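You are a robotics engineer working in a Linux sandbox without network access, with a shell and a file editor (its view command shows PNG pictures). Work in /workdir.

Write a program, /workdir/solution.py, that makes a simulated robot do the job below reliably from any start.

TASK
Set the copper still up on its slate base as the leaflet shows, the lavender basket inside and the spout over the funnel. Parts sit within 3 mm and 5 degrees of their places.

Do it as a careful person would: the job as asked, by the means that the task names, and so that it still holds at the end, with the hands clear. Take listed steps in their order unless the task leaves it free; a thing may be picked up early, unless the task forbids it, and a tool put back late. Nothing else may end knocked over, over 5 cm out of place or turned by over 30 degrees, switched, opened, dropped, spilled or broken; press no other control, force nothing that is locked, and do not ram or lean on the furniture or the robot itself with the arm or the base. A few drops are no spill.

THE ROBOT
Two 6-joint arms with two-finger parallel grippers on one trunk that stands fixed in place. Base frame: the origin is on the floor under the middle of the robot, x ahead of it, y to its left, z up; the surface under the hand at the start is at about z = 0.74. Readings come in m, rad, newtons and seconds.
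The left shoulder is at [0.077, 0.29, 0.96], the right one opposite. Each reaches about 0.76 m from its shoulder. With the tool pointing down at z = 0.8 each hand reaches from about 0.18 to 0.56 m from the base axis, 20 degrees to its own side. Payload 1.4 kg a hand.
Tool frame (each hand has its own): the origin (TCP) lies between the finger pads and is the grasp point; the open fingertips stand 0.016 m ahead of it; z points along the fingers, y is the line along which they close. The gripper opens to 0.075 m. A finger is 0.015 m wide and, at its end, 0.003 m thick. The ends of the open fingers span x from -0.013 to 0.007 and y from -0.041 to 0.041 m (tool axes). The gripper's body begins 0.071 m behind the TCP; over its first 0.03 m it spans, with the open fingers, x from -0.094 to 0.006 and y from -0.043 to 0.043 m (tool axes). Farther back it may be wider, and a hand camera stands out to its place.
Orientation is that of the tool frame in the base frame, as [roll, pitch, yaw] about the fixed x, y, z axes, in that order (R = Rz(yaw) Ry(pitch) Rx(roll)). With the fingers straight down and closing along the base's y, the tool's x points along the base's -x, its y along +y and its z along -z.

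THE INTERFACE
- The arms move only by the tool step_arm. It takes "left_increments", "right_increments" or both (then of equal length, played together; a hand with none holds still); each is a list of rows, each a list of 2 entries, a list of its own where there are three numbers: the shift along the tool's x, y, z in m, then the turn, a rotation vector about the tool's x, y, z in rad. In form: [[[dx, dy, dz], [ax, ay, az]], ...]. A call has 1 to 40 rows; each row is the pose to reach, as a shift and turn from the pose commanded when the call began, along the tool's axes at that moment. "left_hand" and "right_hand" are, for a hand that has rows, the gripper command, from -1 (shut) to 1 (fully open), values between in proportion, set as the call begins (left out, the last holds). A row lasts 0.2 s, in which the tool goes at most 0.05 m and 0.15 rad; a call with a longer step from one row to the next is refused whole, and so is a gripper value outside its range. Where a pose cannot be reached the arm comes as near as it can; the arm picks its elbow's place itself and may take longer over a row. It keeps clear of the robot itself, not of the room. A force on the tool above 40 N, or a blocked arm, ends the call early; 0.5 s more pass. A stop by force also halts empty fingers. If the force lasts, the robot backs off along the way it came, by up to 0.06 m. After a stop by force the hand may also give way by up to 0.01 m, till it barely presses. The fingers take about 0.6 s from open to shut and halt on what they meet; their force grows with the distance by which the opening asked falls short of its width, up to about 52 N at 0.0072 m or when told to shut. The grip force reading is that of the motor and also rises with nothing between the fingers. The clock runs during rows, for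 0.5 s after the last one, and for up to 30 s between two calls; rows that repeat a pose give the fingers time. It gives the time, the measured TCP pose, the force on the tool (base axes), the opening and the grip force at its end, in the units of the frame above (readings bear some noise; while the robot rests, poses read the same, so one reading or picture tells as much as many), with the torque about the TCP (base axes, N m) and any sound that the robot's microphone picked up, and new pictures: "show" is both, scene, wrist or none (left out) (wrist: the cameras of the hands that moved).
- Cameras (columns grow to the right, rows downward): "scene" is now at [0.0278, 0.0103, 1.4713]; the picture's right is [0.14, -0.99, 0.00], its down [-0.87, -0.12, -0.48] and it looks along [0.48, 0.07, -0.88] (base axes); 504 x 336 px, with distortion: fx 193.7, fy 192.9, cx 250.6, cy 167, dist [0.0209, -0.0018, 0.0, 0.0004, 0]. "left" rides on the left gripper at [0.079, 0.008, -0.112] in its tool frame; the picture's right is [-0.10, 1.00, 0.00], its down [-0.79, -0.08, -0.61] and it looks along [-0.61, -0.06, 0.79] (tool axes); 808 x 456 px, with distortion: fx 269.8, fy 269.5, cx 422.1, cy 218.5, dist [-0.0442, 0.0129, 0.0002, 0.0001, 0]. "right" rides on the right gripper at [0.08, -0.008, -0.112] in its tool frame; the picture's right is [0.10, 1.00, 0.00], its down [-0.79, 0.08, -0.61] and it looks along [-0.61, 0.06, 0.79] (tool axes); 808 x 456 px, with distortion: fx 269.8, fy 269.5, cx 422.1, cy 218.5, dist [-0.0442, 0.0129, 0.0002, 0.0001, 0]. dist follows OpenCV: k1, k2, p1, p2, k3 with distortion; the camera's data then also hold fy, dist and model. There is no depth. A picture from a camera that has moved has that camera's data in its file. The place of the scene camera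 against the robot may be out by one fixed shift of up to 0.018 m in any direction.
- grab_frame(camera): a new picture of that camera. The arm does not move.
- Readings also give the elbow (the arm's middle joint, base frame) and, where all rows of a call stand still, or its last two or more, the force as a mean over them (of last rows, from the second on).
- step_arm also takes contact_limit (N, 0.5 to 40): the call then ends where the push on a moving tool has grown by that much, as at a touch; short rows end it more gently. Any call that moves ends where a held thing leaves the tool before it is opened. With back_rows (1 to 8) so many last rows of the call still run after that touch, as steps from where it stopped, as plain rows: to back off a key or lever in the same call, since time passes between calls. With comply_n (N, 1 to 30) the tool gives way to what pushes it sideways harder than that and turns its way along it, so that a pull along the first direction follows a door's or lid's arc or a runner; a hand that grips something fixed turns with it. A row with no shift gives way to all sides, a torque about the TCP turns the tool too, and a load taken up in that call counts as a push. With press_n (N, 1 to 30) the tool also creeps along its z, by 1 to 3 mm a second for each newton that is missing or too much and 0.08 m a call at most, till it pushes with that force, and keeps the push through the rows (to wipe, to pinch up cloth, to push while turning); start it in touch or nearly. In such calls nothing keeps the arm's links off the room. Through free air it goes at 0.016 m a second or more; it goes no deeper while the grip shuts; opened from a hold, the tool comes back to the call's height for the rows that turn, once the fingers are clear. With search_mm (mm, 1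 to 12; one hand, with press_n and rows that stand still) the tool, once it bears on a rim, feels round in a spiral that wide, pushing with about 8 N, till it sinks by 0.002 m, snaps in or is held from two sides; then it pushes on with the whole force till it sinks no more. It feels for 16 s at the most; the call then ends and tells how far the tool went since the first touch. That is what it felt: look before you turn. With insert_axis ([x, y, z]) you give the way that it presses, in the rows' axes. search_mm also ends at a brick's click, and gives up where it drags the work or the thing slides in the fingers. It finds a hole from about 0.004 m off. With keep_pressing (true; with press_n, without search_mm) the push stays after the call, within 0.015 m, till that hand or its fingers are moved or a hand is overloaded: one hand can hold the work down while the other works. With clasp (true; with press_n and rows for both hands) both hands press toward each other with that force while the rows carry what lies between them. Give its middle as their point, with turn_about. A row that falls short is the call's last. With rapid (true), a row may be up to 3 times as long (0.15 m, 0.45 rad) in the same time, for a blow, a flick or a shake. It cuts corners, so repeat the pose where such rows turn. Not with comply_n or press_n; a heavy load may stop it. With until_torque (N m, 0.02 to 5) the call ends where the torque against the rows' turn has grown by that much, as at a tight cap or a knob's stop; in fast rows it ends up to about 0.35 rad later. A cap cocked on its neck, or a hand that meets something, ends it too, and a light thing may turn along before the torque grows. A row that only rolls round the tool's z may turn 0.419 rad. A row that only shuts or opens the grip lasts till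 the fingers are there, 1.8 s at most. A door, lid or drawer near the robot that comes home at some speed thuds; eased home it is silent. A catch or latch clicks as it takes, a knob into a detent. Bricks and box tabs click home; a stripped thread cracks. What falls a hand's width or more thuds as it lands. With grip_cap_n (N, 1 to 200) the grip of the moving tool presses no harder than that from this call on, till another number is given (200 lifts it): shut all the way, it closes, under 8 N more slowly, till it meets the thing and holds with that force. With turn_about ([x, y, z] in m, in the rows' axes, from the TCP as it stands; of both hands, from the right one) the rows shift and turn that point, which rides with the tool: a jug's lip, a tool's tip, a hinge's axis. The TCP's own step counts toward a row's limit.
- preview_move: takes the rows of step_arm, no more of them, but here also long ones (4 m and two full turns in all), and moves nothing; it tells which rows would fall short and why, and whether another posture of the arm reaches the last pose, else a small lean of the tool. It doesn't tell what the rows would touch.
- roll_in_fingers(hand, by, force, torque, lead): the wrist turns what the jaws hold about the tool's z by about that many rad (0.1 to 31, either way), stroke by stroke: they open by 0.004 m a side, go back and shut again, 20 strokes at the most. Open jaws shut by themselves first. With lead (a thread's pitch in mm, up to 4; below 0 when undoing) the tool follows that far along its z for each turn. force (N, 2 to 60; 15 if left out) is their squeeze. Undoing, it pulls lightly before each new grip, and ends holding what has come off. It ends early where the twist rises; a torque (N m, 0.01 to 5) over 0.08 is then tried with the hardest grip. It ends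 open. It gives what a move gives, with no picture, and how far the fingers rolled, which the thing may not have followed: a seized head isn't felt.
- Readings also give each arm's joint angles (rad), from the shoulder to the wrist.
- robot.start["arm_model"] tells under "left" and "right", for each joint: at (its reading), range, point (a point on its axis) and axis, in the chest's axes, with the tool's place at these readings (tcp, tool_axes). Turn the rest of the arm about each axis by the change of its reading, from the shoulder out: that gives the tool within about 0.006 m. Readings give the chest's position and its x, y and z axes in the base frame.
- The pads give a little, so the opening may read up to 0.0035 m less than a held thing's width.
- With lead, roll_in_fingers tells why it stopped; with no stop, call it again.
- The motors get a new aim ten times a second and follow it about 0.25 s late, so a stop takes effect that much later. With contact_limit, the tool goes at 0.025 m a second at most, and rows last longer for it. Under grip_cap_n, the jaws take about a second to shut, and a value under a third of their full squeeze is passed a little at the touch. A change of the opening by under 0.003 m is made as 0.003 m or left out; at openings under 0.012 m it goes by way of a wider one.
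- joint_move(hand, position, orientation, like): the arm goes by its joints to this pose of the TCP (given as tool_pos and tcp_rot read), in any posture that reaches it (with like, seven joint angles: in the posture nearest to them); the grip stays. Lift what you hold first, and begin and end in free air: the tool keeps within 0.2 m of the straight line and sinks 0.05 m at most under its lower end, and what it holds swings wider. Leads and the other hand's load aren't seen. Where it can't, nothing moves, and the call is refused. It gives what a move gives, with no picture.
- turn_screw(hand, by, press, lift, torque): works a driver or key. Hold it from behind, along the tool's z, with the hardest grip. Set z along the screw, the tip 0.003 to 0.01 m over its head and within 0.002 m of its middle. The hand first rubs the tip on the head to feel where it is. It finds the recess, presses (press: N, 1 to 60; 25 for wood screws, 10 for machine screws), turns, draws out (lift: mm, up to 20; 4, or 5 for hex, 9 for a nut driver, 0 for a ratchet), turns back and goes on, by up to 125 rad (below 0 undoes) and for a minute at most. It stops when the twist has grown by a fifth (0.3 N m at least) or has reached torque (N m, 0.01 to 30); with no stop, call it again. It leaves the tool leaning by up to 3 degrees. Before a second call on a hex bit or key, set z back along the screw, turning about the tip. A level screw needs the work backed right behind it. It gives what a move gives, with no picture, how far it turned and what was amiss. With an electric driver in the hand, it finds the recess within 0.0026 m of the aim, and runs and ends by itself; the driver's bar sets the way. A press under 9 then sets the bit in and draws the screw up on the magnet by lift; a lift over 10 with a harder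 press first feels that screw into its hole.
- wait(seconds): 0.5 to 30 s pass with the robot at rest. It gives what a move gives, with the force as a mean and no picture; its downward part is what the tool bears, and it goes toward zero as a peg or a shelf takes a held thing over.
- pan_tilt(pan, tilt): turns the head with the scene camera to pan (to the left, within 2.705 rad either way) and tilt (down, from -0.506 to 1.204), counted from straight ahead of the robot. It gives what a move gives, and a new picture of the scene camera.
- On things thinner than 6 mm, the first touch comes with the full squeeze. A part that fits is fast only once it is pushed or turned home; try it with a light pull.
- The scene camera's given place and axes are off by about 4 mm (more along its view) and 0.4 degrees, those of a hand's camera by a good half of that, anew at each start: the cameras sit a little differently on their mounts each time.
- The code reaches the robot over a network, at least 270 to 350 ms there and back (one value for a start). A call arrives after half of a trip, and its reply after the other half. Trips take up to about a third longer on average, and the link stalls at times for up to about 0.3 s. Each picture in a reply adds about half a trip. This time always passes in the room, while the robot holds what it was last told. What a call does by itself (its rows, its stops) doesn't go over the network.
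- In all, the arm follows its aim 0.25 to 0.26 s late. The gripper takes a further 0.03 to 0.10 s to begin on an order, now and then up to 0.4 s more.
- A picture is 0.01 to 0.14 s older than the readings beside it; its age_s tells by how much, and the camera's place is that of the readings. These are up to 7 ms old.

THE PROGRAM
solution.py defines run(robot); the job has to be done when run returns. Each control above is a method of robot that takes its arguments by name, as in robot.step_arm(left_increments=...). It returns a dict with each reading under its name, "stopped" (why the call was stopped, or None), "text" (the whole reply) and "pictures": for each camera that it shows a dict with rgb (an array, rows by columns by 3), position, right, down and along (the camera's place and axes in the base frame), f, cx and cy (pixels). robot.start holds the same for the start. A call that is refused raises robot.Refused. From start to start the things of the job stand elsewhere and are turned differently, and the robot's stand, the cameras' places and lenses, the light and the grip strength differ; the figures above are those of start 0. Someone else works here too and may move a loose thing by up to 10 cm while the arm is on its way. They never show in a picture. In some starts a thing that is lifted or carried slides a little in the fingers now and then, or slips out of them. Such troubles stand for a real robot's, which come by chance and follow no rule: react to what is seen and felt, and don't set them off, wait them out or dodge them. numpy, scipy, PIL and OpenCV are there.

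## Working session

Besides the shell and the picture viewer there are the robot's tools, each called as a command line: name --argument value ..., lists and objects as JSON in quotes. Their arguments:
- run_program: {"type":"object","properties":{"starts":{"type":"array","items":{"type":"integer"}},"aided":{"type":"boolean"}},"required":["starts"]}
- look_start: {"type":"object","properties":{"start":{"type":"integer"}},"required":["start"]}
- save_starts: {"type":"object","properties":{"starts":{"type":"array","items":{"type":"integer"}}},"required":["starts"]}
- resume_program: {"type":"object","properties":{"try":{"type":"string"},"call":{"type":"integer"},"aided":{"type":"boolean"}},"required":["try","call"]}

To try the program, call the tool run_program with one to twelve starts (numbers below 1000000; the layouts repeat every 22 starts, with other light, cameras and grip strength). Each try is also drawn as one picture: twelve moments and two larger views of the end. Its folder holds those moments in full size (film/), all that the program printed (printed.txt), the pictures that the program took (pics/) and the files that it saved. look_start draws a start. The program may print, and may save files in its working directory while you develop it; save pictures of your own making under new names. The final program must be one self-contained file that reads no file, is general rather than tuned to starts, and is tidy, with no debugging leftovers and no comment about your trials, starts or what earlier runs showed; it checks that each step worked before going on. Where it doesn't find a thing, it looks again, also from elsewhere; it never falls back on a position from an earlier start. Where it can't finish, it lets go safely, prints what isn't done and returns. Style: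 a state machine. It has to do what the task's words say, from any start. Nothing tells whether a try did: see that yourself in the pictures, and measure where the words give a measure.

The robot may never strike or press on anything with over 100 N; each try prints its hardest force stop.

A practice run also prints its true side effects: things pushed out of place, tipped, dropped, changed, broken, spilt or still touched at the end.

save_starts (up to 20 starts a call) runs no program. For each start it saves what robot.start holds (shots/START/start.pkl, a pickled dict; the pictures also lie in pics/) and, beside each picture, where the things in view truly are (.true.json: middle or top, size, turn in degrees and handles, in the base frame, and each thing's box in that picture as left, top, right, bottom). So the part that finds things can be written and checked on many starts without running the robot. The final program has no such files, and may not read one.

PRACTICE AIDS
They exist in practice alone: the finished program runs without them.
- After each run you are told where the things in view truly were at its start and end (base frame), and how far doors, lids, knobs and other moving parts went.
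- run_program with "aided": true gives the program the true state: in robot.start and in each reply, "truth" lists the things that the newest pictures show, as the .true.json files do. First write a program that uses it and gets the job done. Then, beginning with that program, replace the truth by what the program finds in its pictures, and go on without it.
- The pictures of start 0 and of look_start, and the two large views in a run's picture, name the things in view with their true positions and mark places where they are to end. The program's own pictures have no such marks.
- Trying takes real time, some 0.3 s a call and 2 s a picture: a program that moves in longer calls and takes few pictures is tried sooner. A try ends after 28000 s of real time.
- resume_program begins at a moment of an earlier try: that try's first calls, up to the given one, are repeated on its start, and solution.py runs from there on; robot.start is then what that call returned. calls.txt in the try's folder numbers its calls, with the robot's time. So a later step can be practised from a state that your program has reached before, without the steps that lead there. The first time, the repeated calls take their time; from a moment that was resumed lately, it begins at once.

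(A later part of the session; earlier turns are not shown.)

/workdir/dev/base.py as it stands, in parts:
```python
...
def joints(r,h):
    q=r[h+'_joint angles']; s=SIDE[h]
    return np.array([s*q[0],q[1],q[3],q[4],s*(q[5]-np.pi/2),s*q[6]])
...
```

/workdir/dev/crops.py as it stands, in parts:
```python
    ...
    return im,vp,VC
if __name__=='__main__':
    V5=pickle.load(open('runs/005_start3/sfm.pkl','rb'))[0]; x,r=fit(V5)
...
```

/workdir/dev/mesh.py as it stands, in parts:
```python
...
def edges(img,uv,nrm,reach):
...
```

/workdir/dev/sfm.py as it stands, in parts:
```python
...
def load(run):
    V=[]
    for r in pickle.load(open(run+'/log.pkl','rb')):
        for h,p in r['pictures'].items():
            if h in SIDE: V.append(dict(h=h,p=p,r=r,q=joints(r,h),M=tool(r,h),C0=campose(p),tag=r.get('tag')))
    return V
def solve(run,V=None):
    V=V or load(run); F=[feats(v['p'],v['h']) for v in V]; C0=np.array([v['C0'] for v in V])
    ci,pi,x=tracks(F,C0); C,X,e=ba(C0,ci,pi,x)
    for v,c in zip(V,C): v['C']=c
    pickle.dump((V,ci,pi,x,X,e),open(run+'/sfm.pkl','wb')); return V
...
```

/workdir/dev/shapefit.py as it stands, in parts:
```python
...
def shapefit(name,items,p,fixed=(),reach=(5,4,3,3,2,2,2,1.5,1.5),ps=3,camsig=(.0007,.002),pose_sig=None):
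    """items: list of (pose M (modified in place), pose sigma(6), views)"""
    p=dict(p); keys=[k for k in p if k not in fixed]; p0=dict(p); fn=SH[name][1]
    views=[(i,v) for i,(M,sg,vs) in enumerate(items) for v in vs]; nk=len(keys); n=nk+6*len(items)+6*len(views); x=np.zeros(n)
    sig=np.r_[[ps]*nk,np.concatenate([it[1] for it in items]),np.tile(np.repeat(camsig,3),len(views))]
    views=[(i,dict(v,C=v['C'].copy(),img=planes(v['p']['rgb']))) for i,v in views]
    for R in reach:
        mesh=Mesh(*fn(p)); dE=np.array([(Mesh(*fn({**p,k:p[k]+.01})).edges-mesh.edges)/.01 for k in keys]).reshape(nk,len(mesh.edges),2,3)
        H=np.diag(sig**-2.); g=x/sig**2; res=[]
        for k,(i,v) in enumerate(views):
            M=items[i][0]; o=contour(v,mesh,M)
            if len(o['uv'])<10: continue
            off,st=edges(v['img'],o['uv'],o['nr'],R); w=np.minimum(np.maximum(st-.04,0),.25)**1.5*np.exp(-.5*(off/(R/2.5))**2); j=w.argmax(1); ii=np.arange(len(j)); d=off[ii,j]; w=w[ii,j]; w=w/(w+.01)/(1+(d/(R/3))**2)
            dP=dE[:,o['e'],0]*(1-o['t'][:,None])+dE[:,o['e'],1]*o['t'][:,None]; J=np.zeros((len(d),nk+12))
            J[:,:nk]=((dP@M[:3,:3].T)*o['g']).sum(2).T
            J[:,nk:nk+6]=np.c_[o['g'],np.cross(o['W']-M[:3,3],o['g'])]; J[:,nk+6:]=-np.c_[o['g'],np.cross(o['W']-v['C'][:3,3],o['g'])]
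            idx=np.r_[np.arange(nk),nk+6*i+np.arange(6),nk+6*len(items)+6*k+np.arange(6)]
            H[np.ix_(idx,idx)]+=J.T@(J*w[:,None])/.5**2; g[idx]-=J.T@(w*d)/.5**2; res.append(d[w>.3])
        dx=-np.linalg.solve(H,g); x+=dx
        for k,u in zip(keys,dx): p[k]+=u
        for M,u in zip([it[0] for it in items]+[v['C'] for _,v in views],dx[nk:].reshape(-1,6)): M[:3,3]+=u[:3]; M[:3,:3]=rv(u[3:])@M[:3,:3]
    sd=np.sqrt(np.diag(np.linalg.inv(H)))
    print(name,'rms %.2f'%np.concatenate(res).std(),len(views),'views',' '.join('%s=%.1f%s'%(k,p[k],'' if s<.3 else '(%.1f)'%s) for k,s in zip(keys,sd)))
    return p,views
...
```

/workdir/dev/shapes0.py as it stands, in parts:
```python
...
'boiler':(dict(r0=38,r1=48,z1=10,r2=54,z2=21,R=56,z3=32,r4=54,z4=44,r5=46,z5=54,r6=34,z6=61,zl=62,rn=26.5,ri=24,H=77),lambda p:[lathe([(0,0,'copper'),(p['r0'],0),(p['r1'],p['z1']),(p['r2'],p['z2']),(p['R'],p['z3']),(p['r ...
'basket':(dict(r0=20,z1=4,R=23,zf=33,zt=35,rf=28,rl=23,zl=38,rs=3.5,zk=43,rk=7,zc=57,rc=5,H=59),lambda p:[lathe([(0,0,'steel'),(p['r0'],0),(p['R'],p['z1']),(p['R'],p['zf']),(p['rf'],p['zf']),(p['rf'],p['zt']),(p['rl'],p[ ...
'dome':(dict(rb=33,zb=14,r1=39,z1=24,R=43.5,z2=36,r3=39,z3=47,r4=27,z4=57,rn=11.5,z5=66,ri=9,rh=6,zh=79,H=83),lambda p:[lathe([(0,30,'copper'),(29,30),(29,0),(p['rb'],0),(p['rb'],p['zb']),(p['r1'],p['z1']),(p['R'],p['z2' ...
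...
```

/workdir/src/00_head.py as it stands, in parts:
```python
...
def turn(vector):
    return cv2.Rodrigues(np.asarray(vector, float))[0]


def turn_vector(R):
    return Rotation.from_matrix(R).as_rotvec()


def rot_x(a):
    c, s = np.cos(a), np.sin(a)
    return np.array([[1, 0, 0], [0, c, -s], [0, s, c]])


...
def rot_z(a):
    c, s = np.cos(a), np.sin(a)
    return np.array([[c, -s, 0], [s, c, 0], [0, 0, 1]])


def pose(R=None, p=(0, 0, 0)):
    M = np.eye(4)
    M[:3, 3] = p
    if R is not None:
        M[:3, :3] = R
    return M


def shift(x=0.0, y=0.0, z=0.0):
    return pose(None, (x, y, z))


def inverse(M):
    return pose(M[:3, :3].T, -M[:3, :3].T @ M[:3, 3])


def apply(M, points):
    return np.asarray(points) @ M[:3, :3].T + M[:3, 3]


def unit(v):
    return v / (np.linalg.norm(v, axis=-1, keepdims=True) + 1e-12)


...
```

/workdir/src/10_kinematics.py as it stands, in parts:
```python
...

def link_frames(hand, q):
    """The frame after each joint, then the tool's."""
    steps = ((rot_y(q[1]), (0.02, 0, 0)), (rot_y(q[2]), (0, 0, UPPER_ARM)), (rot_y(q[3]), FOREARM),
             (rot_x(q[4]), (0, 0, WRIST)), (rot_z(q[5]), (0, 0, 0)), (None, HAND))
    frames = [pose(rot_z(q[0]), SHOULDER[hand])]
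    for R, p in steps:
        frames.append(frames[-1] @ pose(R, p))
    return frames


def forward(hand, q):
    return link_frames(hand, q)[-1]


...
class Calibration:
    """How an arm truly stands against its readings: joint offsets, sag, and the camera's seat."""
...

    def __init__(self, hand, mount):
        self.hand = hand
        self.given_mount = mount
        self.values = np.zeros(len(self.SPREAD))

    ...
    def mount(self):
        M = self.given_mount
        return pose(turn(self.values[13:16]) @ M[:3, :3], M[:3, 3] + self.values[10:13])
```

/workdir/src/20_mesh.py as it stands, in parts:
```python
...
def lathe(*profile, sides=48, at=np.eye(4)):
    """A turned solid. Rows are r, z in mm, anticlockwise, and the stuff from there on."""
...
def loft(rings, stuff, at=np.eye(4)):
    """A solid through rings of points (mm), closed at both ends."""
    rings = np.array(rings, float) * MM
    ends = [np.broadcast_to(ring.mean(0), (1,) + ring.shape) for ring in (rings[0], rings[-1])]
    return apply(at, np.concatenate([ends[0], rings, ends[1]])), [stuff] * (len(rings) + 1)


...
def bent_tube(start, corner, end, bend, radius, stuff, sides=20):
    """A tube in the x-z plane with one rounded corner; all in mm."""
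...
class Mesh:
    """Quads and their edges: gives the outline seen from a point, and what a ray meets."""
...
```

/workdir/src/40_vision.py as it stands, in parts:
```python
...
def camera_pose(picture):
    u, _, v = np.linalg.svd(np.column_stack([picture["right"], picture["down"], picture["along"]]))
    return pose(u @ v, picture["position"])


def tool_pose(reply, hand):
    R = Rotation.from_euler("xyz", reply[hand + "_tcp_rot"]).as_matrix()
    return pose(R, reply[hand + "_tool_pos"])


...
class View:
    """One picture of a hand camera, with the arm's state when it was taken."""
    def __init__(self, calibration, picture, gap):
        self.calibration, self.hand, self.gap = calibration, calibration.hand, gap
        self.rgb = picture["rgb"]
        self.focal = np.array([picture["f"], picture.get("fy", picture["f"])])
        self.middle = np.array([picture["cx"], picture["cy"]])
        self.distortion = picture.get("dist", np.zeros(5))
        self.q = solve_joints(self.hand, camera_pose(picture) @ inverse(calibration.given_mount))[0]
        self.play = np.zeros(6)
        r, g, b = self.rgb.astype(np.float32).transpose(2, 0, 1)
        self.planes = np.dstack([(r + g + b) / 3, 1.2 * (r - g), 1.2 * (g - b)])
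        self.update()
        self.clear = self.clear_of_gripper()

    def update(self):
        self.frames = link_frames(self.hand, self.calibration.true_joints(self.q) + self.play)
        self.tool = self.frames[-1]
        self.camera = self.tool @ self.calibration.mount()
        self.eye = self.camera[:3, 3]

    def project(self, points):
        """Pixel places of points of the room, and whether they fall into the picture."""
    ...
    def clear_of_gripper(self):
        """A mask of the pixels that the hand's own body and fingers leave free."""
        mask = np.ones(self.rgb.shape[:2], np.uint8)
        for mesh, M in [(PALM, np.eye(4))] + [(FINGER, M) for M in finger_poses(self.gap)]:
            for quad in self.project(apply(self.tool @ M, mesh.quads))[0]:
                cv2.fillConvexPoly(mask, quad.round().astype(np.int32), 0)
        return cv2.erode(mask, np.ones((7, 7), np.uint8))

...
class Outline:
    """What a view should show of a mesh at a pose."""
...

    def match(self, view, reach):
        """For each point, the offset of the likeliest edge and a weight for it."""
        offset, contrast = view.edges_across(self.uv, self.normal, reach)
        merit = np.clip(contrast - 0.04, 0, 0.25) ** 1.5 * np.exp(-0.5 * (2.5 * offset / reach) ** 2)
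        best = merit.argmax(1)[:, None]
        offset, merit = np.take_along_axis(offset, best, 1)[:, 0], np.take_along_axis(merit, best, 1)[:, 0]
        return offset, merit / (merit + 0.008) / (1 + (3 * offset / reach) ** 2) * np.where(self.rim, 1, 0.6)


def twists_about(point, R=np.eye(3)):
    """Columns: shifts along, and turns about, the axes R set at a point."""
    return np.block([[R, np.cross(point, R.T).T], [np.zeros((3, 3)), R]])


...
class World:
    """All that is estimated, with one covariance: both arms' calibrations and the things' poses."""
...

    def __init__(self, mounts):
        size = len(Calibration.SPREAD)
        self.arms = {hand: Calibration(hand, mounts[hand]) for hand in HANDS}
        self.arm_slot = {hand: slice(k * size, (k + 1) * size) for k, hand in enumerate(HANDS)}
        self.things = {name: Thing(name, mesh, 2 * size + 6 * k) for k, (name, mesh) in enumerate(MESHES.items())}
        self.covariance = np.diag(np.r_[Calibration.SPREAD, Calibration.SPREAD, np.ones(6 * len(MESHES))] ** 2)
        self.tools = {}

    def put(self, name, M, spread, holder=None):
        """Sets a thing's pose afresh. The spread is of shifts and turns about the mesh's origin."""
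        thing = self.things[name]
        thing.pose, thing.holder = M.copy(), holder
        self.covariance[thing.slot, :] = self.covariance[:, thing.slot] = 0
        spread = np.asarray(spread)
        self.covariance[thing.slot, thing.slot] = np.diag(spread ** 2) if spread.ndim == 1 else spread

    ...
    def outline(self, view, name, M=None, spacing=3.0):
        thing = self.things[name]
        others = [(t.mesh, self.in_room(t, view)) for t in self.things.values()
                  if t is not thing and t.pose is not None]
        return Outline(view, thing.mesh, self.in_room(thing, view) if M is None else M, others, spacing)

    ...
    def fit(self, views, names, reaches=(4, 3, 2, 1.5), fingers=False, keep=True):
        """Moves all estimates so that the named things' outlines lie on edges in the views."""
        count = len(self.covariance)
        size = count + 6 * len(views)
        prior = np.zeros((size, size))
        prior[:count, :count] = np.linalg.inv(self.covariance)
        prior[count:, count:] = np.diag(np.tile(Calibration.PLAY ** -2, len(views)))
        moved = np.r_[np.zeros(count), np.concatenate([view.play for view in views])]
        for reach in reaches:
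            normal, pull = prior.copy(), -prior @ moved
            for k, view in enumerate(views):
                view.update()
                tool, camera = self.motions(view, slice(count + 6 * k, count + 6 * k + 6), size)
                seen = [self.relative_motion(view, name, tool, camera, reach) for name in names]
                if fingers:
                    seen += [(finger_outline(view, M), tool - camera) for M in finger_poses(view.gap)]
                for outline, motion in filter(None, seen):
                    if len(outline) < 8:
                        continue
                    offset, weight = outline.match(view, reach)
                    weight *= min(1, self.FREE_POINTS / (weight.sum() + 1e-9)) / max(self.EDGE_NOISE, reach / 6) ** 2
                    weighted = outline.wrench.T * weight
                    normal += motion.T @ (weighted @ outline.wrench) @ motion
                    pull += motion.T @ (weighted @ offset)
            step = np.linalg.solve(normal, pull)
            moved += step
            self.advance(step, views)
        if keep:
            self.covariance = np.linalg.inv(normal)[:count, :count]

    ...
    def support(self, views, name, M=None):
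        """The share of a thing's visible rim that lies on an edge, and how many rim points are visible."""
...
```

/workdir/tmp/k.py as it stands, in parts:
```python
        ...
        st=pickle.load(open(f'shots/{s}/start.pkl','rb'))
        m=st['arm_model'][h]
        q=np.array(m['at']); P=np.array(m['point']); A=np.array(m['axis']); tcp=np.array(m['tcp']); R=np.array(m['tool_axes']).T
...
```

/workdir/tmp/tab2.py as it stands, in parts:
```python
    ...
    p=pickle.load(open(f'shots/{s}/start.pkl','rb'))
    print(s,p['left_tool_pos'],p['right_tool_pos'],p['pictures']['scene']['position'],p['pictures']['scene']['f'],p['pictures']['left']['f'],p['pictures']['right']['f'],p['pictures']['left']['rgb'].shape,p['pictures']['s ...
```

View /workdir/tmp/b.png

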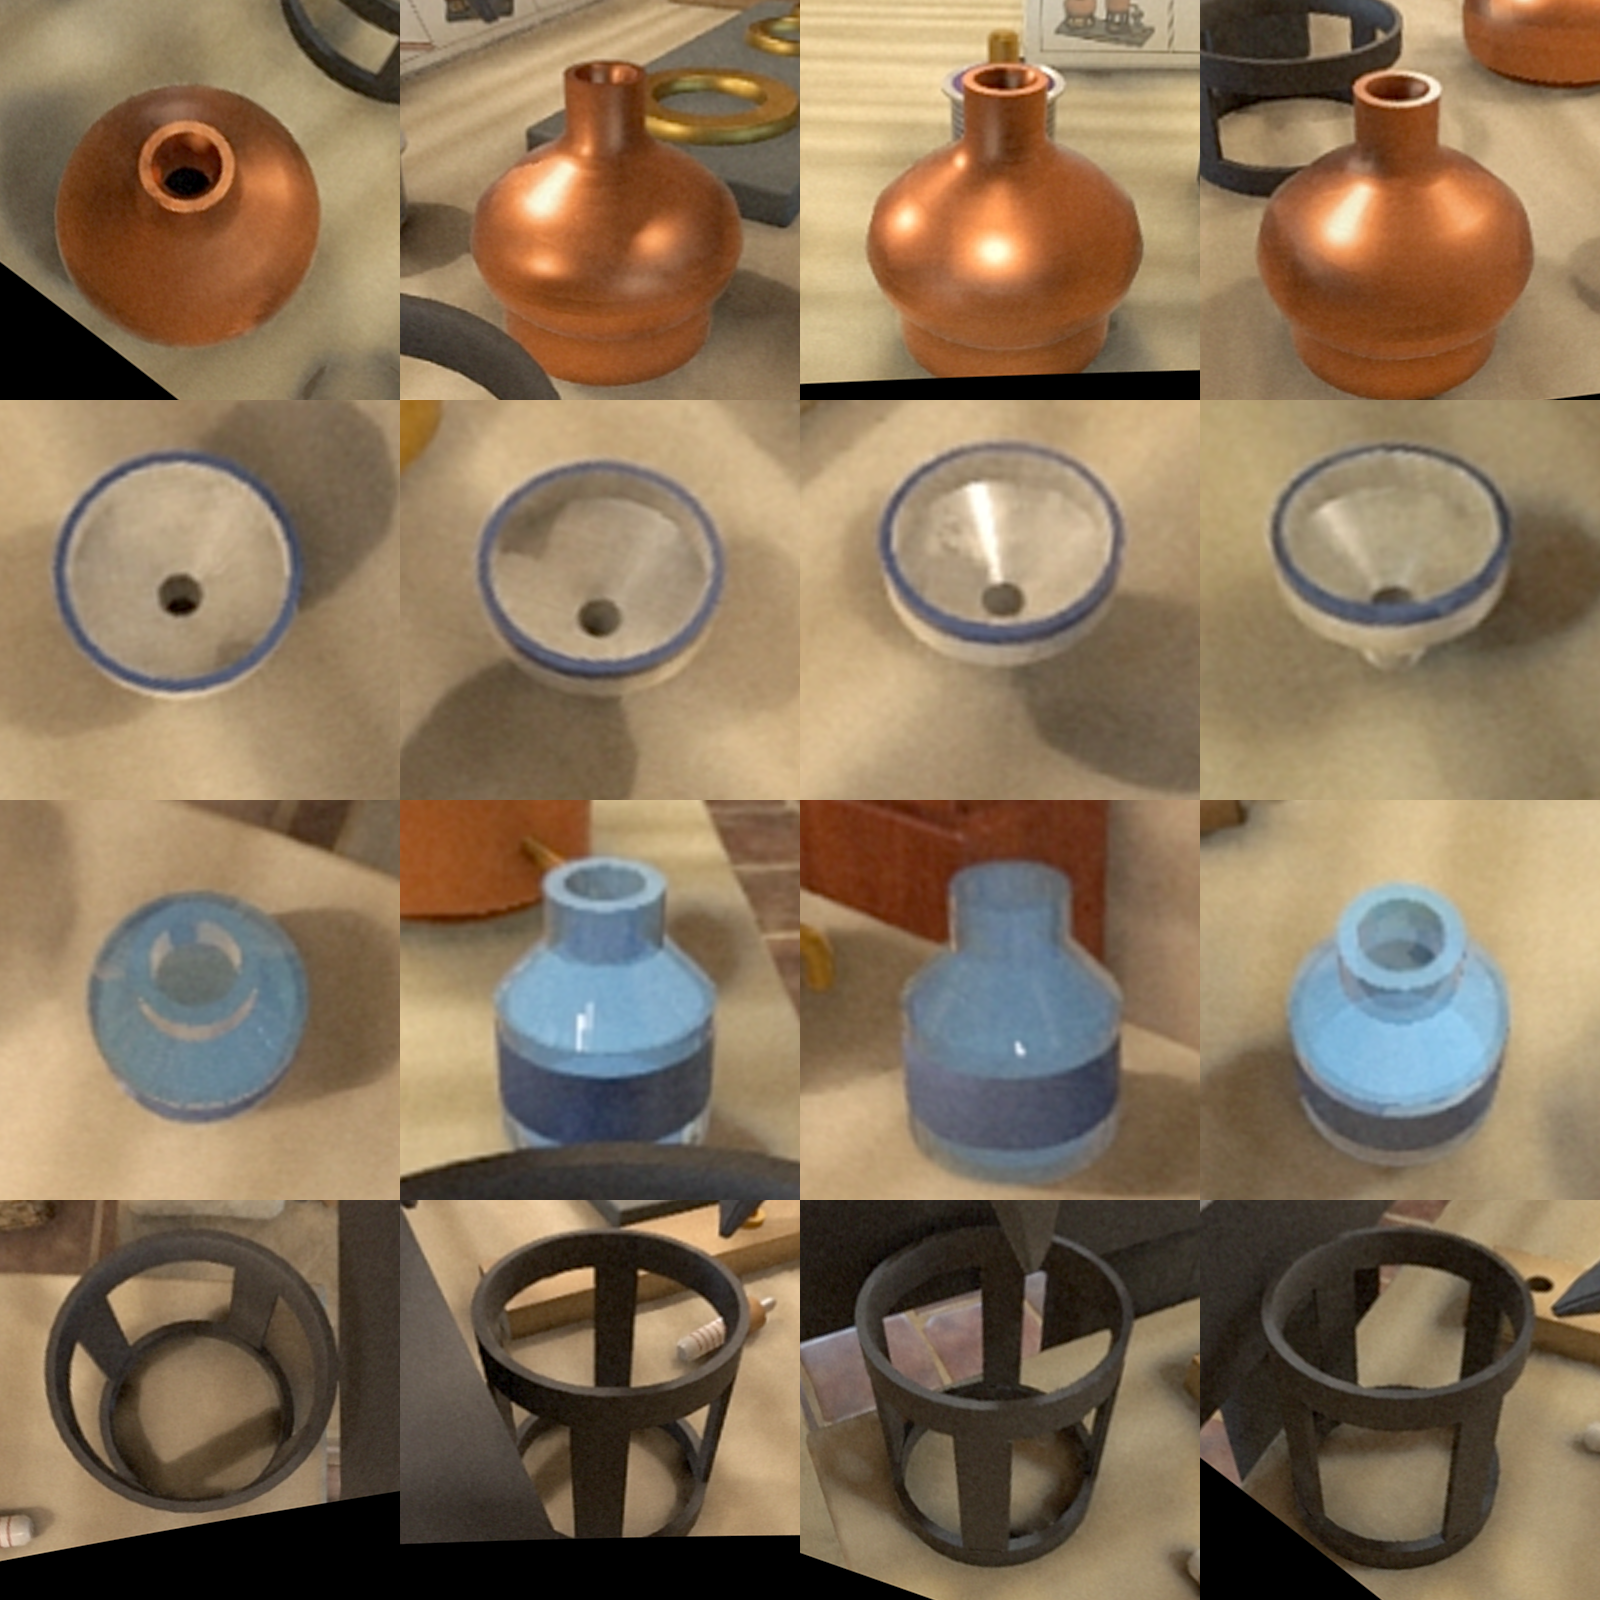

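```bash
cd /workdir && cat > build.py <<'E'
import glob,sys
out=sys.argv[1] if len(sys.argv)>1 else 'dev/sol.py'
parts=[open(f).read().strip('\n') for f in sorted(glob.glob('/workdir/src/*.py'))]
open(out,'w').write('\n\n\n'.join(parts)+'\n')
E
cat > src/30_shapes.py <<'E'
# ---------------------------------------------------------------- shapes (mm)

FINGER_SECTIONS = (
    (-60, (6.1, 1.1), (8.8, 21.7), (-88.3, 25.7), -79.8), (-50, (5.6, 1.4), (9, 20.1), (-72.8, 23.7), -61.1),
    (-40, (5.4, 1.6), (8.7, 16.5), (-56.3, 18.8), -44.5), (-30, (5.4, 1.3), (8.7, 12.3), (-43.7, 14.9), -36.5),
    (-20, (5.6, 0.8), (8.5, 8.3), (-34.7, 10.5), -30.2), (-10, (5.8, 0.3), (8, 5.6), (-26.1, 6.9), -24.2),
    (0, (6.1, 0.1), (7.9, 4.1), (-17.3, 5.1), -17.7), (8, (6.1, -0.1), (7.7, 2.8), (-9.6, 3.7), -10.9),
    (14.8, (5.8, -0.1), (6.8, 2.1), (-3.4, 2.5), -4.5))
FINGERS = {side: Mesh(loft([[(x, side * y, z) for x, y in (a, b, c, (d, 0))][::side]
                            for z, a, b, c, d in FINGER_SECTIONS], "iron")) for side in (1, -1)}
PALM = Mesh(box((-94, -44, -100), (10, 44, -60), "iron"))


def fingers_at(gap):
    return [(mesh, shift(y=side * gap / 2)) for side, mesh in FINGERS.items()]


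def stand(bottom, top, height, legs, leg):
    (inner, outer, hoop), (rim_inner, rim_outer, rim_low) = bottom, top
    return Mesh(lathe((inner, 0, "iron"), (outer, 0), (outer, hoop), (inner, hoop), (inner, 0)),
                lathe((inner, rim_low, "iron"), (rim_outer, rim_low), (rim_outer, height), (rim_inner, height),
                      (inner, height - 4), (inner, rim_low)),
                *[box((inner + 0.3, -leg, hoop - 0.5), (outer - 0.5, leg, rim_low + 0.5), "iron", pose(rot_z(a)))
                  for a in np.arange(legs) * 2 * np.pi / legs])


def ring(x, inner, outer):
    return lathe((inner, 16, "brass"), (outer, 16), (outer, 26), (inner, 26), (inner, 16), at=shift(x * MM))


MESHES = {
    "base": Mesh(box((-157.5, -65, 0), (157.5, 65, 16), "slate"), ring(-92.4, 28, 43), ring(47.9, 26.7, 32.9), ring(118, 25, 28)),
    "burner": Mesh(lathe((0, 0, "brass"), (22, 0), (24.8, 1.6), (24.8, 21.7), (20.8, 27.2), (6.9, 30.2), (6.9, 37.9),
                         (3.1, 37.9, "white"), (3.1, 44), (0, 44))),
    "wide": stand((46.5, 50.6, 12.4), (47.6, 50.6, 46.9), 60, 4, 8),
}
E
python - <<'E'
import re
p='/workdir/src/40_vision.py'
s=open(p).read()
s=s.replace("[(PALM, np.eye(4))] + [(FINGER, M) for M in finger_poses(self.gap)]","[(PALM, np.eye(4))] + fingers_at(self.gap)")
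s=s.replace("""                    seen += [(finger_outline(view, M), tool - camera) for M in finger_poses(view.gap)]
""","""                    seen += [(outline, tool - camera) for outline in finger_outlines(view)]
""")
s=s.replace("""    def match(self, view, reach):""","""    def only(self, chosen):
        for field in ("points", "uv", "rim", "stuff", "normal", "wrench"):
            setattr(self, field, getattr(self, field)[chosen])
        return self

    def match(self, view, reach):""")
s=s.replace("""def twists_about(""","""def finger_outlines(view):
    fingers = [(mesh, view.tool @ M) for mesh, M in fingers_at(view.gap)]
    outlines = [Outline(view, *finger, [other], masked=False) for finger, other in zip(fingers, fingers[::-1])]
    return [o.only(o.rim & (apply(inverse(view.tool), o.points)[:, 2] > -44 * MM)) for o in outlines]


def twists_about(""")
open(p,'w').write(s)
E
python build.py && cat > dev/tools.py <<'E'
import sys; sys.path.insert(0,'/workdir/dev')
from sol import *
import pickle, json, time, glob, os
np.set_printoptions(precision=2,suppress=True,linewidth=190)
def virt(view,tgt,half=0.06,n=400):
    z=np.array(tgt)-view.eye; d=np.linalg.norm(z); z/=d; x=unit(np.cross(z,Z)); y=np.cross(z,x)
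    f=n/2/half*d; R=np.c_[x,y,z]
    u,w=np.meshgrid(np.arange(n)-n/2+.5,np.arange(n)-n/2+.5)
    uv=view.project(view.eye+np.stack([u/f,w/f,np.ones_like(u)],-1)@R.T)[0].astype(np.float32)
    im=cv2.remap(view.rgb,uv,None,cv2.INTER_CUBIC)
    def proj(P):
        Q=(P-view.eye)@R; return Q[:,:2]/Q[:,2:]*f+n/2-.5
    return im,proj
def crop(view,items,tgt,half=.06,n=400,gam=.75,dots=True,spacing=2.):
    im,proj=virt(view,tgt,half,n); im=np.ascontiguousarray(((im/255.)**gam*255).astype(np.uint8))
    for k,(mesh,M) in enumerate(items if dots else []):
        o=Outline(view,mesh,M,[b for j,b in enumerate(items) if j!=k],spacing,masked=False)
        for (a,b),s in zip(proj(o.points),o.rim):
            if abs(a)<5000 and abs(b)<5000: cv2.circle(im,(int(a*16),int(b*16)),13,(0,255,0) if s else (0,160,255),-1,cv2.LINE_AA,4)
    return im
def overlay(view,world,k=1,gam=.8):
    im=cv2.resize(((view.rgb/255.)**gam*255).astype(np.uint8),None,fx=k,fy=k,interpolation=cv2.INTER_CUBIC)
    os_=[world.outline(view,n) for n,t in world.things.items() if t.pose is not None and (t.holder is None or t.holder==view.hand or t.holder in world.tools)]+finger_outlines(view)
    for o in os_:
        for (a,b),s in zip((o.uv+.5)*k-.5,o.rim): cv2.circle(im,(int(a*16),int(b*16)),11,(0,255,0) if s else (0,160,255),-1,cv2.LINE_AA,4)
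    return im
def sheet(ims,cols,path='/workdir/tmp/a.png'):
    ims=list(ims); h=max(i.shape[0] for i in ims); w=max(i.shape[1] for i in ims)
    ims=[np.pad(i,((0,h-i.shape[0]),(0,w-i.shape[1]),(0,0))) for i in ims]; ims+=[np.zeros_like(ims[0])]*(-len(ims)%cols)
    cv2.imwrite(path,np.vstack([np.hstack(ims[i:i+cols]) for i in range(0,len(ims),cols)])[...,::-1])
def up(x,y,yaw=0,z=.74): return pose(rot_z(yaw*DEG),(x,y,z))
def cal(w):
    for h,a in w.arms.items():
        v=a.values; s=np.sqrt(np.diag(w.covariance)[w.arm_slot[h]]); k=np.r_[[1/DEG]*10,[1000]*3,[1/DEG]*3]
        print(h,v*k,'\n   sd',s*k)
E
cat > tmp/c3.py <<'E'
from tools import *
V,V5=pickle.load(open('/workdir/tmp/V3.pkl','rb'))
S=pickle.load(open('/workdir/shots/3/start.pkl','rb'))
mounts={h:inverse(tool_pose(S,h))@camera_pose(S['pictures'][h]) for h in HANDS}
for h in HANDS:
    print(h,mounts[h][:3,3]*1000,np.mean([inverse(v['M'])@v['C0'] for v in V5 if v['h']==h],0)[:3,3]*1000, np.std([inverse(v['M'])@v['C0'] for v in V5 if v['h']==h],0)[:3,3]*1000)
    A=[]
    for s in range(40):
        S=pickle.load(open(f'/workdir/shots/{s}/start.pkl','rb')); M=inverse(tool_pose(S,h))@camera_pose(S['pictures'][h]); A.append(np.r_[M[:3,3]*1000,turn_vector(M[:3,:3])/DEG])
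    print(np.mean(A,0),np.std(A,0)); print(np.array(A)[:6])
print(S['pictures']['left']['position'],S['pictures']['left']['right'],S['left_tool_pos'],S['left_tcp_rot'])
print(V[0]['p']['position'],V[0]['p']['right'])
E
PYTHONPATH=dev python tmp/c3.py
```

```text
Traceback (most recent call last):
  File "/workdir/tmp/c3.py", line 1, in <module>
    from tools import *
  File "/workdir/dev/tools.py", line 2, in <module>
    from sol import *
  File "/workdir/dev/sol.py", line 8, in <module>
    import cv2
ModuleNotFoundError: No module named 'cv2'
```

```bash
cd /workdir && echo $PYTHONPATH; cat > py <<'E'
#!/bin/bash
export PYTHONPATH=/workdir/dev:$PYTHONPATH
export OMP_NUM_THREADS=1 OPENBLAS_NUM_THREADS=1
cd /workdir; exec python "$@"
E
chmod +x py; ./py tmp/c3.py
```

```text
left [  80.14    6.95 -112.03] [  79.55    7.34 -111.93] [0.48 0.37 0.24]
[  79.59    7.76 -111.91  -28.44  -31.36   91.76] [0.48 0.65 0.14 0.07 0.07 0.07]
[[  79.4     8.02 -111.99  -28.56  -31.43   91.73]
 [  79.45    7.17 -111.91  -28.51  -31.29   91.71]
 [  80.02    8.23 -111.67  -28.46  -31.34   91.73]
 [  80.14    6.95 -112.03  -28.47  -31.36   91.85]
 [  80.27    7.86 -112.06  -28.37  -31.45   91.66]
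 [  79.9     7.04 -112.01  -28.49  -31.29   91.69]]
right [  78.98   -7.89 -112.4 ] [  79.51   -8.13 -112.34] [0.34 0.23 0.16]
[  79.57   -7.84 -112.35  -30.57  -27.73   81.1 ] [0.41 0.38 0.19 0.07 0.06 0.07]
[[  80.32   -7.25 -112.05  -30.53  -27.86   81.08]
 [  78.96   -8.22 -112.29  -30.66  -27.69   81.  ]
 [  80.14   -8.07 -112.5   -30.62  -27.71   81.1 ]
 [  78.98   -7.89 -112.4   -30.46  -27.78   81.21]
 [  79.81   -7.92 -112.56  -30.58  -27.78   81.08]
 [  79.49   -7.95 -112.08  -30.68  -27.65   81.14]]
[0.2  0.43 1.07] [0.1  0.99 0.01] [0.2825, 0.4275, 0.9566] [3.129, -0.005, 3.14]
[0.22 0.24 0.98] [ 0.92  0.38 -0.  ]
```

```bash
cd /workdir && cat > tmp/c4.py <<'E'
from tools import *
import base as B
SS=[pickle.load(open(f'/workdir/shots/{s}/start.pkl','rb')) for s in range(40)]
print(repr(list(SS[0]['pictures']['left']['position'])),list(SS[0]['pictures']['left']['right']),{k:v for k,v in SS[0]['pictures']['left'].items() if k!='rgb'})
def six(M): return np.r_[M[:3,3]*1000,turn_vector(M[:3,:3])/DEG]
for h in HANDS:
    A=np.array([six(inverse(forward(h,B.joints(S,h)))@tool_pose(S,h)) for S in SS]); print('fk-tool',A.mean(0),A.std(0))
    A=np.array([six(inverse(forward(h,B.joints(S,h)))@camera_pose(S['pictures'][h])) for S in SS]); print('fk-cam',A.mean(0),A.std(0))
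for h in HANDS:
    A=np.array([np.r_[S['pictures'][h]['f'],S['pictures'][h]['fy'],S['pictures'][h]['cx'],S['pictures'][h]['cy'],S['pictures'][h]['dist']] for S in SS]); print(A.mean(0),A.std(0))
print([ (k,v) for k,v in SS[0].items() if k not in('pictures','text','arm_model')])
print(np.array([S['chest position'] if 'chest position' in S else 0 for S in SS]))
E
./py tmp/c4.py
```

```text
[np.float64(0.2264), np.float64(0.1432), np.float64(1.1205)] [np.float64(0.0935), np.float64(0.9956), np.float64(0.0069)] {'position': array([0.2264, 0.1432, 1.1205]), 'right': array([0.0935, 0.9956, 0.0069]), 'down': array([ 0.7873, -0.0782,  0.6117]), 'along': array([ 0.6095, -0.0517, -0.7911]), 'f': 269.8, 'cx': 422.1, 'cy': 218.5, 'fy': 269.5, 'dist': array([-0.0442,  0.0129,  0.0002,  0.0001,  0.    ]), 'model': 'radial', 'age_s': 0.031}
fk-tool [ 0.0307  0.0045  0.0233 -0.0024  0.0085  0.0103] [0.2518 0.2175 0.2152 0.0499 0.0647 0.0533]
fk-cam [  79.6002    7.774  -111.9008  -28.4359  -31.3586   91.7766] [0.449  0.6389 0.1922 0.0816 0.057  0.079 ]
fk-tool [ 0.0096 -0.0204  0.0822  0.0099  0.0078  0.001 ] [0.1769 0.218  0.1842 0.0489 0.0599 0.0625]
fk-cam [  79.5606   -7.8366 -112.2773  -30.5526  -27.7302   81.099 ] [0.4342 0.382  0.2058 0.0704 0.0749 0.0732]
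[269.8    269.5    422.1    218.5     -0.0442   0.0129   0.0002   0.0001   0.    ] [0. 0. 0. 0. 0. 0. 0. 0. 0.]
[269.8    269.5    422.1    218.5     -0.0442   0.0129   0.0002   0.0001   0.    ] [0. 0. 0. 0. 0. 0. 0. 0. 0.]
[('stopped', None), ('time_s', 0.0), ('left_tool_pos', [0.3056, 0.1362, 1.0083]), ('left_tcp_rot', [3.135, -0.002, -3.138]), ('left_force', [-0.3, -0.2, 0.9]), ('left_ft_torque', [-0.01, 0.0, 0.03]), ('left_finger_gap', 0.0749), ('left_grip_force', 0.0), ('left_joint angles', [0.517, 0.244, 0.0, 1.438, 1.464, 1.576, 0.52]), ('left_elbow', [0.133, 0.2579, 1.2161]), ('right_tool_pos', [0.3468, -0.1886, 0.9605]), ('right_tcp_rot', [3.138, -0.001, -3.141]), ('right_force', [-0.1, 0.2, -0.3]), ('right_ft_torque', [0.02, -0.01, -0.02]), ('right_finger_gap', 0.0749), ('right_grip_force', 0.0), ('right_joint angles', [0.323, 0.297, 0.0, 1.56, 1.285, 1.567, 0.323]), ('right_elbow', [0.152, -0.269, 1.2119]), ('chest position', [-0.0, -0.0003, 0.9599]), ('chest axes', [[1.0, 0.0, 0.0], [0.0, 1.0, 0.0], [0.0, 0.0, 1.0]]), ('head pan, tilt', [0.14, 1.068])]
[[-0.     -0.0003  0.9599]
 [-0.      0.      0.9601]
 [ 0.      0.0002  0.96  ]
 [-0.0001  0.      0.9601]
 [ 0.     -0.0002  0.96  ]
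 [ 0.0001  0.0001  0.96  ]
 [-0.0001 -0.0002  0.9599]
 [ 0.0001 -0.0001  0.96  ]
 [ 0.      0.0002  0.9601]
 [ 0.      0.0001  0.9599]
 [ 0.0002 -0.0001  0.96  ]
 [-0.0001  0.      0.96  ]
 [ 0.0001  0.0001  0.9599]
 [-0.0002 -0.0001  0.9601]
 [ 0.      0.      0.9601]
 [-0.0001  0.      0.9601]
 [ 0.      0.0002  0.96  ]
 [ 0.0002 -0.0001  0.96  ]
 [-0.0001 -0.0001  0.9602]
 [-0.0002 -0.0001  0.9601]
 [-0.0001 -0.      0.96  ]
 [-0.0002  0.0003  0.9599]
 [ 0.0001  0.0001  0.96  ]
 [ 0.      0.      0.96  ]
 [-0.0001 -0.0002  0.9599]
 [ 0.0001  0.0001  0.96  ]
 [ 0.0001  0.      0.9599]
 [ 0.0001 -0.0001  0.9599]
 [ 0.0001  0.      0.96  ]
 [-0.0001  0.0002  0.96  ]
 [ 0.     -0.0001  0.9599]
 [ 0.      0.0002  0.9598]
 [-0.0001  0.0001  0.96  ]
 [ 0.     -0.      0.9598]
 [ 0.     -0.0001  0.9602]
 [-0.      0.      0.96  ]
 [-0.     -0.0001  0.9601]
 [-0.     -0.      0.9601]
 [ 0.      0.0001  0.96  ]
 [ 0.     -0.      0.9601]]
```

```bash
cd /workdir && cat >> src/10_kinematics.py <<'E'
E
python - <<'E'
p='/workdir/src/10_kinematics.py'
s=open(p).read()
s=s.replace('''

def link_frames(''','''MOUNT = {"left": pose(turn(np.array([-28.44, -31.36, 91.77]) * DEG), (0.0796, 0.0078, -0.1119)),
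         "right": pose(turn(np.array([-30.56, -27.73, 81.10]) * DEG), (0.0796, -0.0078, -0.1123))}


def link_frames(''',1)
s=s.replace('''    def __init__(self, hand, mount):
        self.hand = hand
        self.given_mount = mount
''','''    def __init__(self, hand):
        self.hand = hand
''').replace("M = self.given_mount","M = MOUNT[self.hand]")
open(p,'w').write(s)
p='/workdir/src/40_vision.py'
s=open(p).read()
s=s.replace("inverse(calibration.given_mount)","inverse(MOUNT[self.hand])").replace("def __init__(self, mounts):","def __init__(self):").replace("Calibration(hand, mounts[hand])","Calibration(hand)")
open(p,'w').write(s)
E
python build.py
cat > dev/shapes1.py <<'E'
from tools import *
def legs(p,n):
    return [box((p['l0'],-p['lw'],p['hb']-.5),(p['l1'],p['lw'],p['ht']+.5),'iron',pose(rot_z(k*2*np.pi/n))) for k in range(n)]
def stand_(p,n):
    return [lathe((p['bi'],0,'iron'),(p['bo'],0),(p['bo'],p['hb']),(p['bi'],p['hb']),(p['bi'],0)),
     lathe((p['ti0'],p['ht'],'iron'),(p['R'],p['ht']),(p['R'],p['H']),(p['ti'],p['H']),(p['ti0'],p['hc']),(p['ti0'],p['ht']))]+legs(p,n)
def ring_(p,k):
    g=lambda a:p[a+k]
    return lathe((g('i'),p['h'],'brass'),(g('o'),p['h']),(g('o'),g('zo')),(g('to'),g('t')),(g('ti'),g('t')),(g('i'),g('zi')),(g('i'),p['h']),at=shift(g('x')*MM))
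SH={
'base':(dict(h=16,lx=157.5,ly=65,x1=-92.4,i1=26.5,o1=44,ti1=29,to1=42,zo1=22,zi1=22,t1=26,x2=47.9,i2=26,o2=33.5,ti2=27,to2=31.5,zo2=22,zi2=22,t2=26,x3=118,i3=23.5,o3=28.5,ti3=25.5,to3=27.5,zo3=22,zi3=22,t3=26),lambda p:[box((-p['lx'],-p['ly'],0),(p['lx'],p['ly'],p['h']),'slate')]+[ring_(p,k) for k in '123']),
'burner':(dict(r0=22,z1=1.6,R=24.8,z2=21.7,r3=20.8,z3=27.2,z4=30.2,rn=6.9,z5=37.9,rw=3.1,H=44),lambda p:[lathe((0,0,'brass'),(p['r0'],0),(p['R'],p['z1']),(p['R'],p['z2']),(p['r3'],p['z3']),(p['rn'],p['z4']),(p['rn'],p['z5']),(p['rw'],p['z5'],'white'),(p['rw'],p['H']),(0,p['H']))]),
'wide':(dict(bi=46.5,bo=50.6,hb=12.4,ht=46.9,ti0=46,ti=47.6,hc=55,l0=47,l1=50,lw=8,R=50.6,H=60),lambda p:stand_(p,4)),
'tall':(dict(bi=36,bo=40,hb=10,ht=78,ti0=34,ti=37.5,hc=84,l0=36,l1=39.5,lw=6.5,R=40.5,H=90),lambda p:stand_(p,3)),
'boiler':(dict(r0=38,r1=48,z1=10,r2=54,z2=21,R=56,z3=32,r4=54,z4=44,r5=46,z5=54,r6=34,z6=61,zl=62,rn=27.5,ri=24.9,H=77),lambda p:[lathe((0,0,'copper'),(p['r0'],0),(p['r1'],p['z1']),(p['r2'],p['z2']),(p['R'],p['z3']),(p['r4'],p['z4']),(p['r5'],p['z5']),(p['r6'],p['z6']),(p['r6'],p['zl']),(p['rn'],p['zl']),(p['rn'],p['H']),(p['ri'],p['H']),(p['ri'],20),(0,20))]),
'basket':(dict(r0=20,z1=4,R=23,zf=33,zt=35,rf=28,rl=23,zl=38,rs=3.5,zk=43,rk=7,zc=57,rc=5,H=59),lambda p:[lathe((0,0,'steel'),(p['r0'],0),(p['R'],p['z1']),(p['R'],p['zf']),(p['rf'],p['zf']),(p['rf'],p['zt']),(p['rl'],p['zt'],'lavender'),(p['rs'],p['zl'],'brass'),(p['rs'],p['zk']),(p['rk'],p['zk']),(p['rk'],p['zc']),(p['rc'],p['H']),(0,p['H']))]),
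'dome':(dict(rb=34,zb=14,r1=40,z1=24,R=43.5,z2=34,r3=39,z3=47,r4=27,z4=57,rn=11.5,z5=66,ri=9,rh=6,zh=77,H=83),lambda p:[lathe((0,30,'copper'),(29,30),(29,0),(p['rb'],0),(p['rb'],p['zb']),(p['r1'],p['z1']),(p['R'],p['z2']),(p['r3'],p['z3']),(p['r4'],p['z4']),(p['rn'],p['z5']),(p['rn'],p['H']),(p['ri'],p['H']),(p['rh'],p['zh']),(p['rh'],60),(0,60))]),
'flask':(dict(R=22,za=7,zb=25,zs=30,rn=11,zn=43,ri=7.5,H=56),lambda p:[lathe((0,0,'glass'),(p['R'],0),(p['R'],p['za'],'navy'),(p['R'],p['zb'],'glass'),(p['R'],p['zs']),(p['rn'],p['zn']),(p['rn'],p['H']),(p['ri'],p['H']),(p['ri'],40),(0,40))]),
'funnel':(dict(rs=5,zs=12,zc=26,R=20.5,zb=32,Rb=21,ri=19,rh=3.5,zh=13,H=34),lambda p:[lathe((p['rh'],0,'white'),(p['rs'],0),(p['rs'],p['zs']),(p['R'],p['zc']),(p['R'],p['zb'],'navy'),(p['Rb'],p['H']),(p['ri'],p['H'],'white'),(p['ri'],p['zc']),(p['rh'],p['zh']),(p['rh'],0))]),
'pot':(dict(r0=31,z0=8,R=41.5,Hp=70,ri=38.5,rt=11,ti=8.5,H=90,zs=22,xs=72,zs1=16,zs2=6,rs=3),lambda p:[lathe((0,0,'copper'),(p['r0'],0),(p['r0'],p['z0']),(p['R'],p['z0']),(p['R'],p['Hp']),(p['ri'],p['Hp'],'inside'),(p['ri'],15),(0,15)),lathe((0,50,'brass'),(p['rt'],50),(p['rt'],p['H']),(p['ti'],p['H'],'inside'),(6,p['H']-4),(6,70),(0,70)),bent_tube((40,p['zs']),(p['xs'],p['zs1']),(p['xs'],p['zs2']),5,p['rs'],'brass',12)]),
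'pipe':(dict(rh=9.5,rc=10.5,hc=4,H=40,ri=6.5,zt=26,L=140,z1=4,rb=14,rt=6,ze=-25,re=10.5,he=4),lambda p:[lathe((0,-13,'brass'),(3,-13),(5,-9),(5,0),(p['rc'],0),(p['rc'],p['hc']),(p['rh'],p['hc']),(p['rh'],p['H']),(p['ri'],p['H'],'inside'),(4.5,p['H']-3),(4.5,20),(0,20),sides=32),bent_tube((7,p['zt']),(p['L'],p['z1']),(p['L'],p['ze']+2),p['rb'],p['rt'],'copper'),lathe((0,-13,'brass'),(3,-13),(5,-9),(5,0),(p['re'],0),(p['re'],p['he']),(0,p['he']),sides=32,at=shift(p['L']*MM,0,p['ze']*MM))]),
'thermo':(dict(r0=1.5,z1=5,rs=4,zc=14,rc=9.5,zd=25,rg=6,zg=58,rt=3,H=62),lambda p:[lathe((0,0,'steel'),(p['r0'],0),(p['rs'],p['z1']),(p['rs'],p['zc'],'cork'),(p['rc'],p['zc']),(p['rc'],p['zd']),(p['rg'],p['zd'],'white'),(p['rg'],p['zg']),(p['rt'],p['H']),(0,p['H']),sides=24)]),
}
def mk(name,p=None): return Mesh(*SH[name][1](p or SH[name][0]))
def edge_of(mesh,P):
    a=mesh.edges[:,0]; d=mesh.edges[:,1]-a; L=(d*d).sum(1)+1e-14
    t=np.clip((P@d.T-(a*d).sum(1))/L,0,1)
    dist=(P*P).sum(1)[:,None]-2*P@a.T+(a*a).sum(1)-2*t*(P@d.T-(a*d).sum(1))+t*t*L
    e=dist.argmin(1); return e,t[np.arange(len(P)),e]
def shapefit(w,name,items,p,fixed=(),reaches=(5,4,3,3,2,2,1.5,1.5),ps=2.5,camsig=(.0004,.0015),maxd=.35,quiet=False):
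    """items: (pose, sigma6, views, others)"""
    p=dict(p); keys=[k for k in p if k not in fixed]; nk=len(keys)
    views=[(i,v) for i,it in enumerate(items) for v in it[2]]; n=nk+6*len(items)+6*len(views); x=np.zeros(n)
    sig=np.r_[[ps]*nk,np.concatenate([it[1] for it in items]),np.tile(np.repeat(camsig,3),len(views))]
    for _,v in views: v.update()
    for R in reaches:
        mesh=mk(name,p); dE=np.array([(mk(name,{**p,k:p[k]+.01}).edges-mesh.edges)/.01 for k in keys]).reshape(nk,len(mesh.edges),2,3)
        H=np.diag(sig**-2.); g=-x/sig**2; res=[]
        for k,(i,v) in enumerate(views):
            M=items[i][0]; o=Outline(v,mesh,M,items[i][3],2.5)
            if len(o)<10: continue
            d,wt=o.match(v,R); e,t=edge_of(mesh,apply(inverse(M),o.points))
            dP=dE[:,e,0]*(1-t[:,None])+dE[:,e,1]*t[:,None]
            J=np.c_[((dP@M[:3,:3].T)*o.wrench[:,:3]).sum(2).T,o.wrench@twists_about(M[:3,3]),-o.wrench@twists_about(v.eye)]
            idx=np.r_[np.arange(nk),nk+6*i+np.arange(6),nk+6*len(items)+6*k+np.arange(6)]
            wt=wt*.3
            H[np.ix_(idx,idx)]+=J.T@(J*wt[:,None])/.25; g[idx]+=J.T@(wt*d)/.25; res.append(d[wt>.1])
        dx=np.linalg.solve(H,g); x+=dx
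        for k,u in zip(keys,dx): p[k]+=u
        for M,u in zip([it[0] for it in items]+[v.camera for _,v in views],dx[nk:].reshape(-1,6)): M[:3,3]+=u[:3]; M[:3,:3]=turn(u[3:])@M[:3,:3]
    sd=np.sqrt(np.diag(np.linalg.inv(H)))
    if not quiet: print(name,'rms %.2f'%np.concatenate(res).std(),len(views),'views','dict('+', '.join('%s=%.1f'%(k,p[k]) for k in p)+')','loose:',{k:round(s,1) for k,s in zip(keys,sd) if s>.3})
    return p
E
cat > dev/data3.py <<'E'
from shapes1 import *
import sol
for n in SH: MESHES[n]=mk(n)
POSE3={'base':up(.369,.082,-90),'burner':up(.226,.191,0),'wide':up(.323,.45,125),'boiler':up(.485,.519,0),'basket':up(.46,.325,0),'dome':up(.339,.32,0),'flask':up(.374,-.258,0),'funnel':up(.235,.109,0),'tall':up(.211,-.245,-75),'pot':up(.486,-.233,-148)@shift(-.017,0,0),'pipe':up(.505,-.122,180,.785),'thermo':pose(rot_z(-81*DEG)@rot_x(96*DEG),(.307,-.191,.749))@shift(0,0,-.031)}
def load3(cal=True):
    w=World()
    V,V5=pickle.load(open('/workdir/tmp/V3b.pkl','rb'))
    if cal:
        vals=pickle.load(open('/workdir/tmp/cal3.pkl','rb'))
        for h in HANDS: w.arms[h].values[:]=vals[h]
    out=[]
    for v in V+V5:
        a=View(w.arms[v['h']],v['p'],v['gap']); a.tag=v['tag']; out.append(a)
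    return w,out
if __name__=='__main__':
    V,V5=pickle.load(open('/workdir/tmp/V3.pkl','rb'))
    f=lambda L,t:[dict(p=v['p'],h=v['h'],gap=v['r'][v['h']+'_finger_gap'],tag=t or v['tag']) for v in L]
    pickle.dump((f(V,None),f(V5,'base')),open('/workdir/tmp/V3b.pkl','wb')); del V,V5
    w,vs=load3(False)
    w.arms['left'].values[:6]=np.array([.55,-.25,1.62,-1.0,.9,-4.72])*DEG; w.arms['right'].values[:6]=np.array([.15,-.34,1.21,-1.42,.53,-.84])*DEG
    for n in ('base','burner','wide'): w.put(n,POSE3[n],[.0005,.0005,1e-5,1e-5,1e-5,.01 if n=='base' else .1])
    use=[v for v in vs if v.tag=='base'][::2]+[v for v in vs if v.tag in('burner','wide','ring','rings')]
    t=time.time(); w.fit(use,['base','burner','wide'],(12,12,8,8,6,4,3,2,2,1.5),fingers=True); print(time.time()-t); cal(w)
    print(np.std([v.play for v in use],0)/DEG)
    for n in ('base','burner','wide'): print(w.things[n].pose[:3,3]*1000,w.support(use,n))
    pickle.dump({h:w.arms[h].values for h in HANDS},open('/workdir/tmp/cal3.pkl','wb'))
    sheet([overlay(v,w) for v in use[::4]][:8],2)
E
./py dev/data3.py
```

```text
4.872379541397095
left [ 0.57 -0.44  1.76 -0.69  0.56 -5.18 -0.03 -0.21  1.22  0.66 -1.74  1.04  2.35 -0.07  0.07  0.32] 
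   sd [0.05 0.09 0.28 0.05 0.04 0.07 0.01 0.06 0.08 0.21 0.04 0.13 0.05 0.03 0.03 0.05]
right [ 0.48 -1.29  0.72 -1.44  0.75 -0.4   0.1   0.01  0.51  0.49 -2.81 -0.45  3.18  0.03  0.07 -0.29] 
   sd [0.04 0.15 0.52 0.08 0.05 0.08 0.01 0.1  0.14 0.27 0.05 0.15 0.07 0.03 0.03 0.06]
[0.11 0.05 0.09 0.15 0.12 0.11]
[370.14  81.54 740.  ] (np.float64(0.7770473459682495), np.int64(14299))
[226.82 189.96 740.  ] (np.float64(0.8579192546583851), np.int64(1288))
[322.49 451.34 740.  ] (np.float64(0.6747448979591837), np.int64(4704))
```

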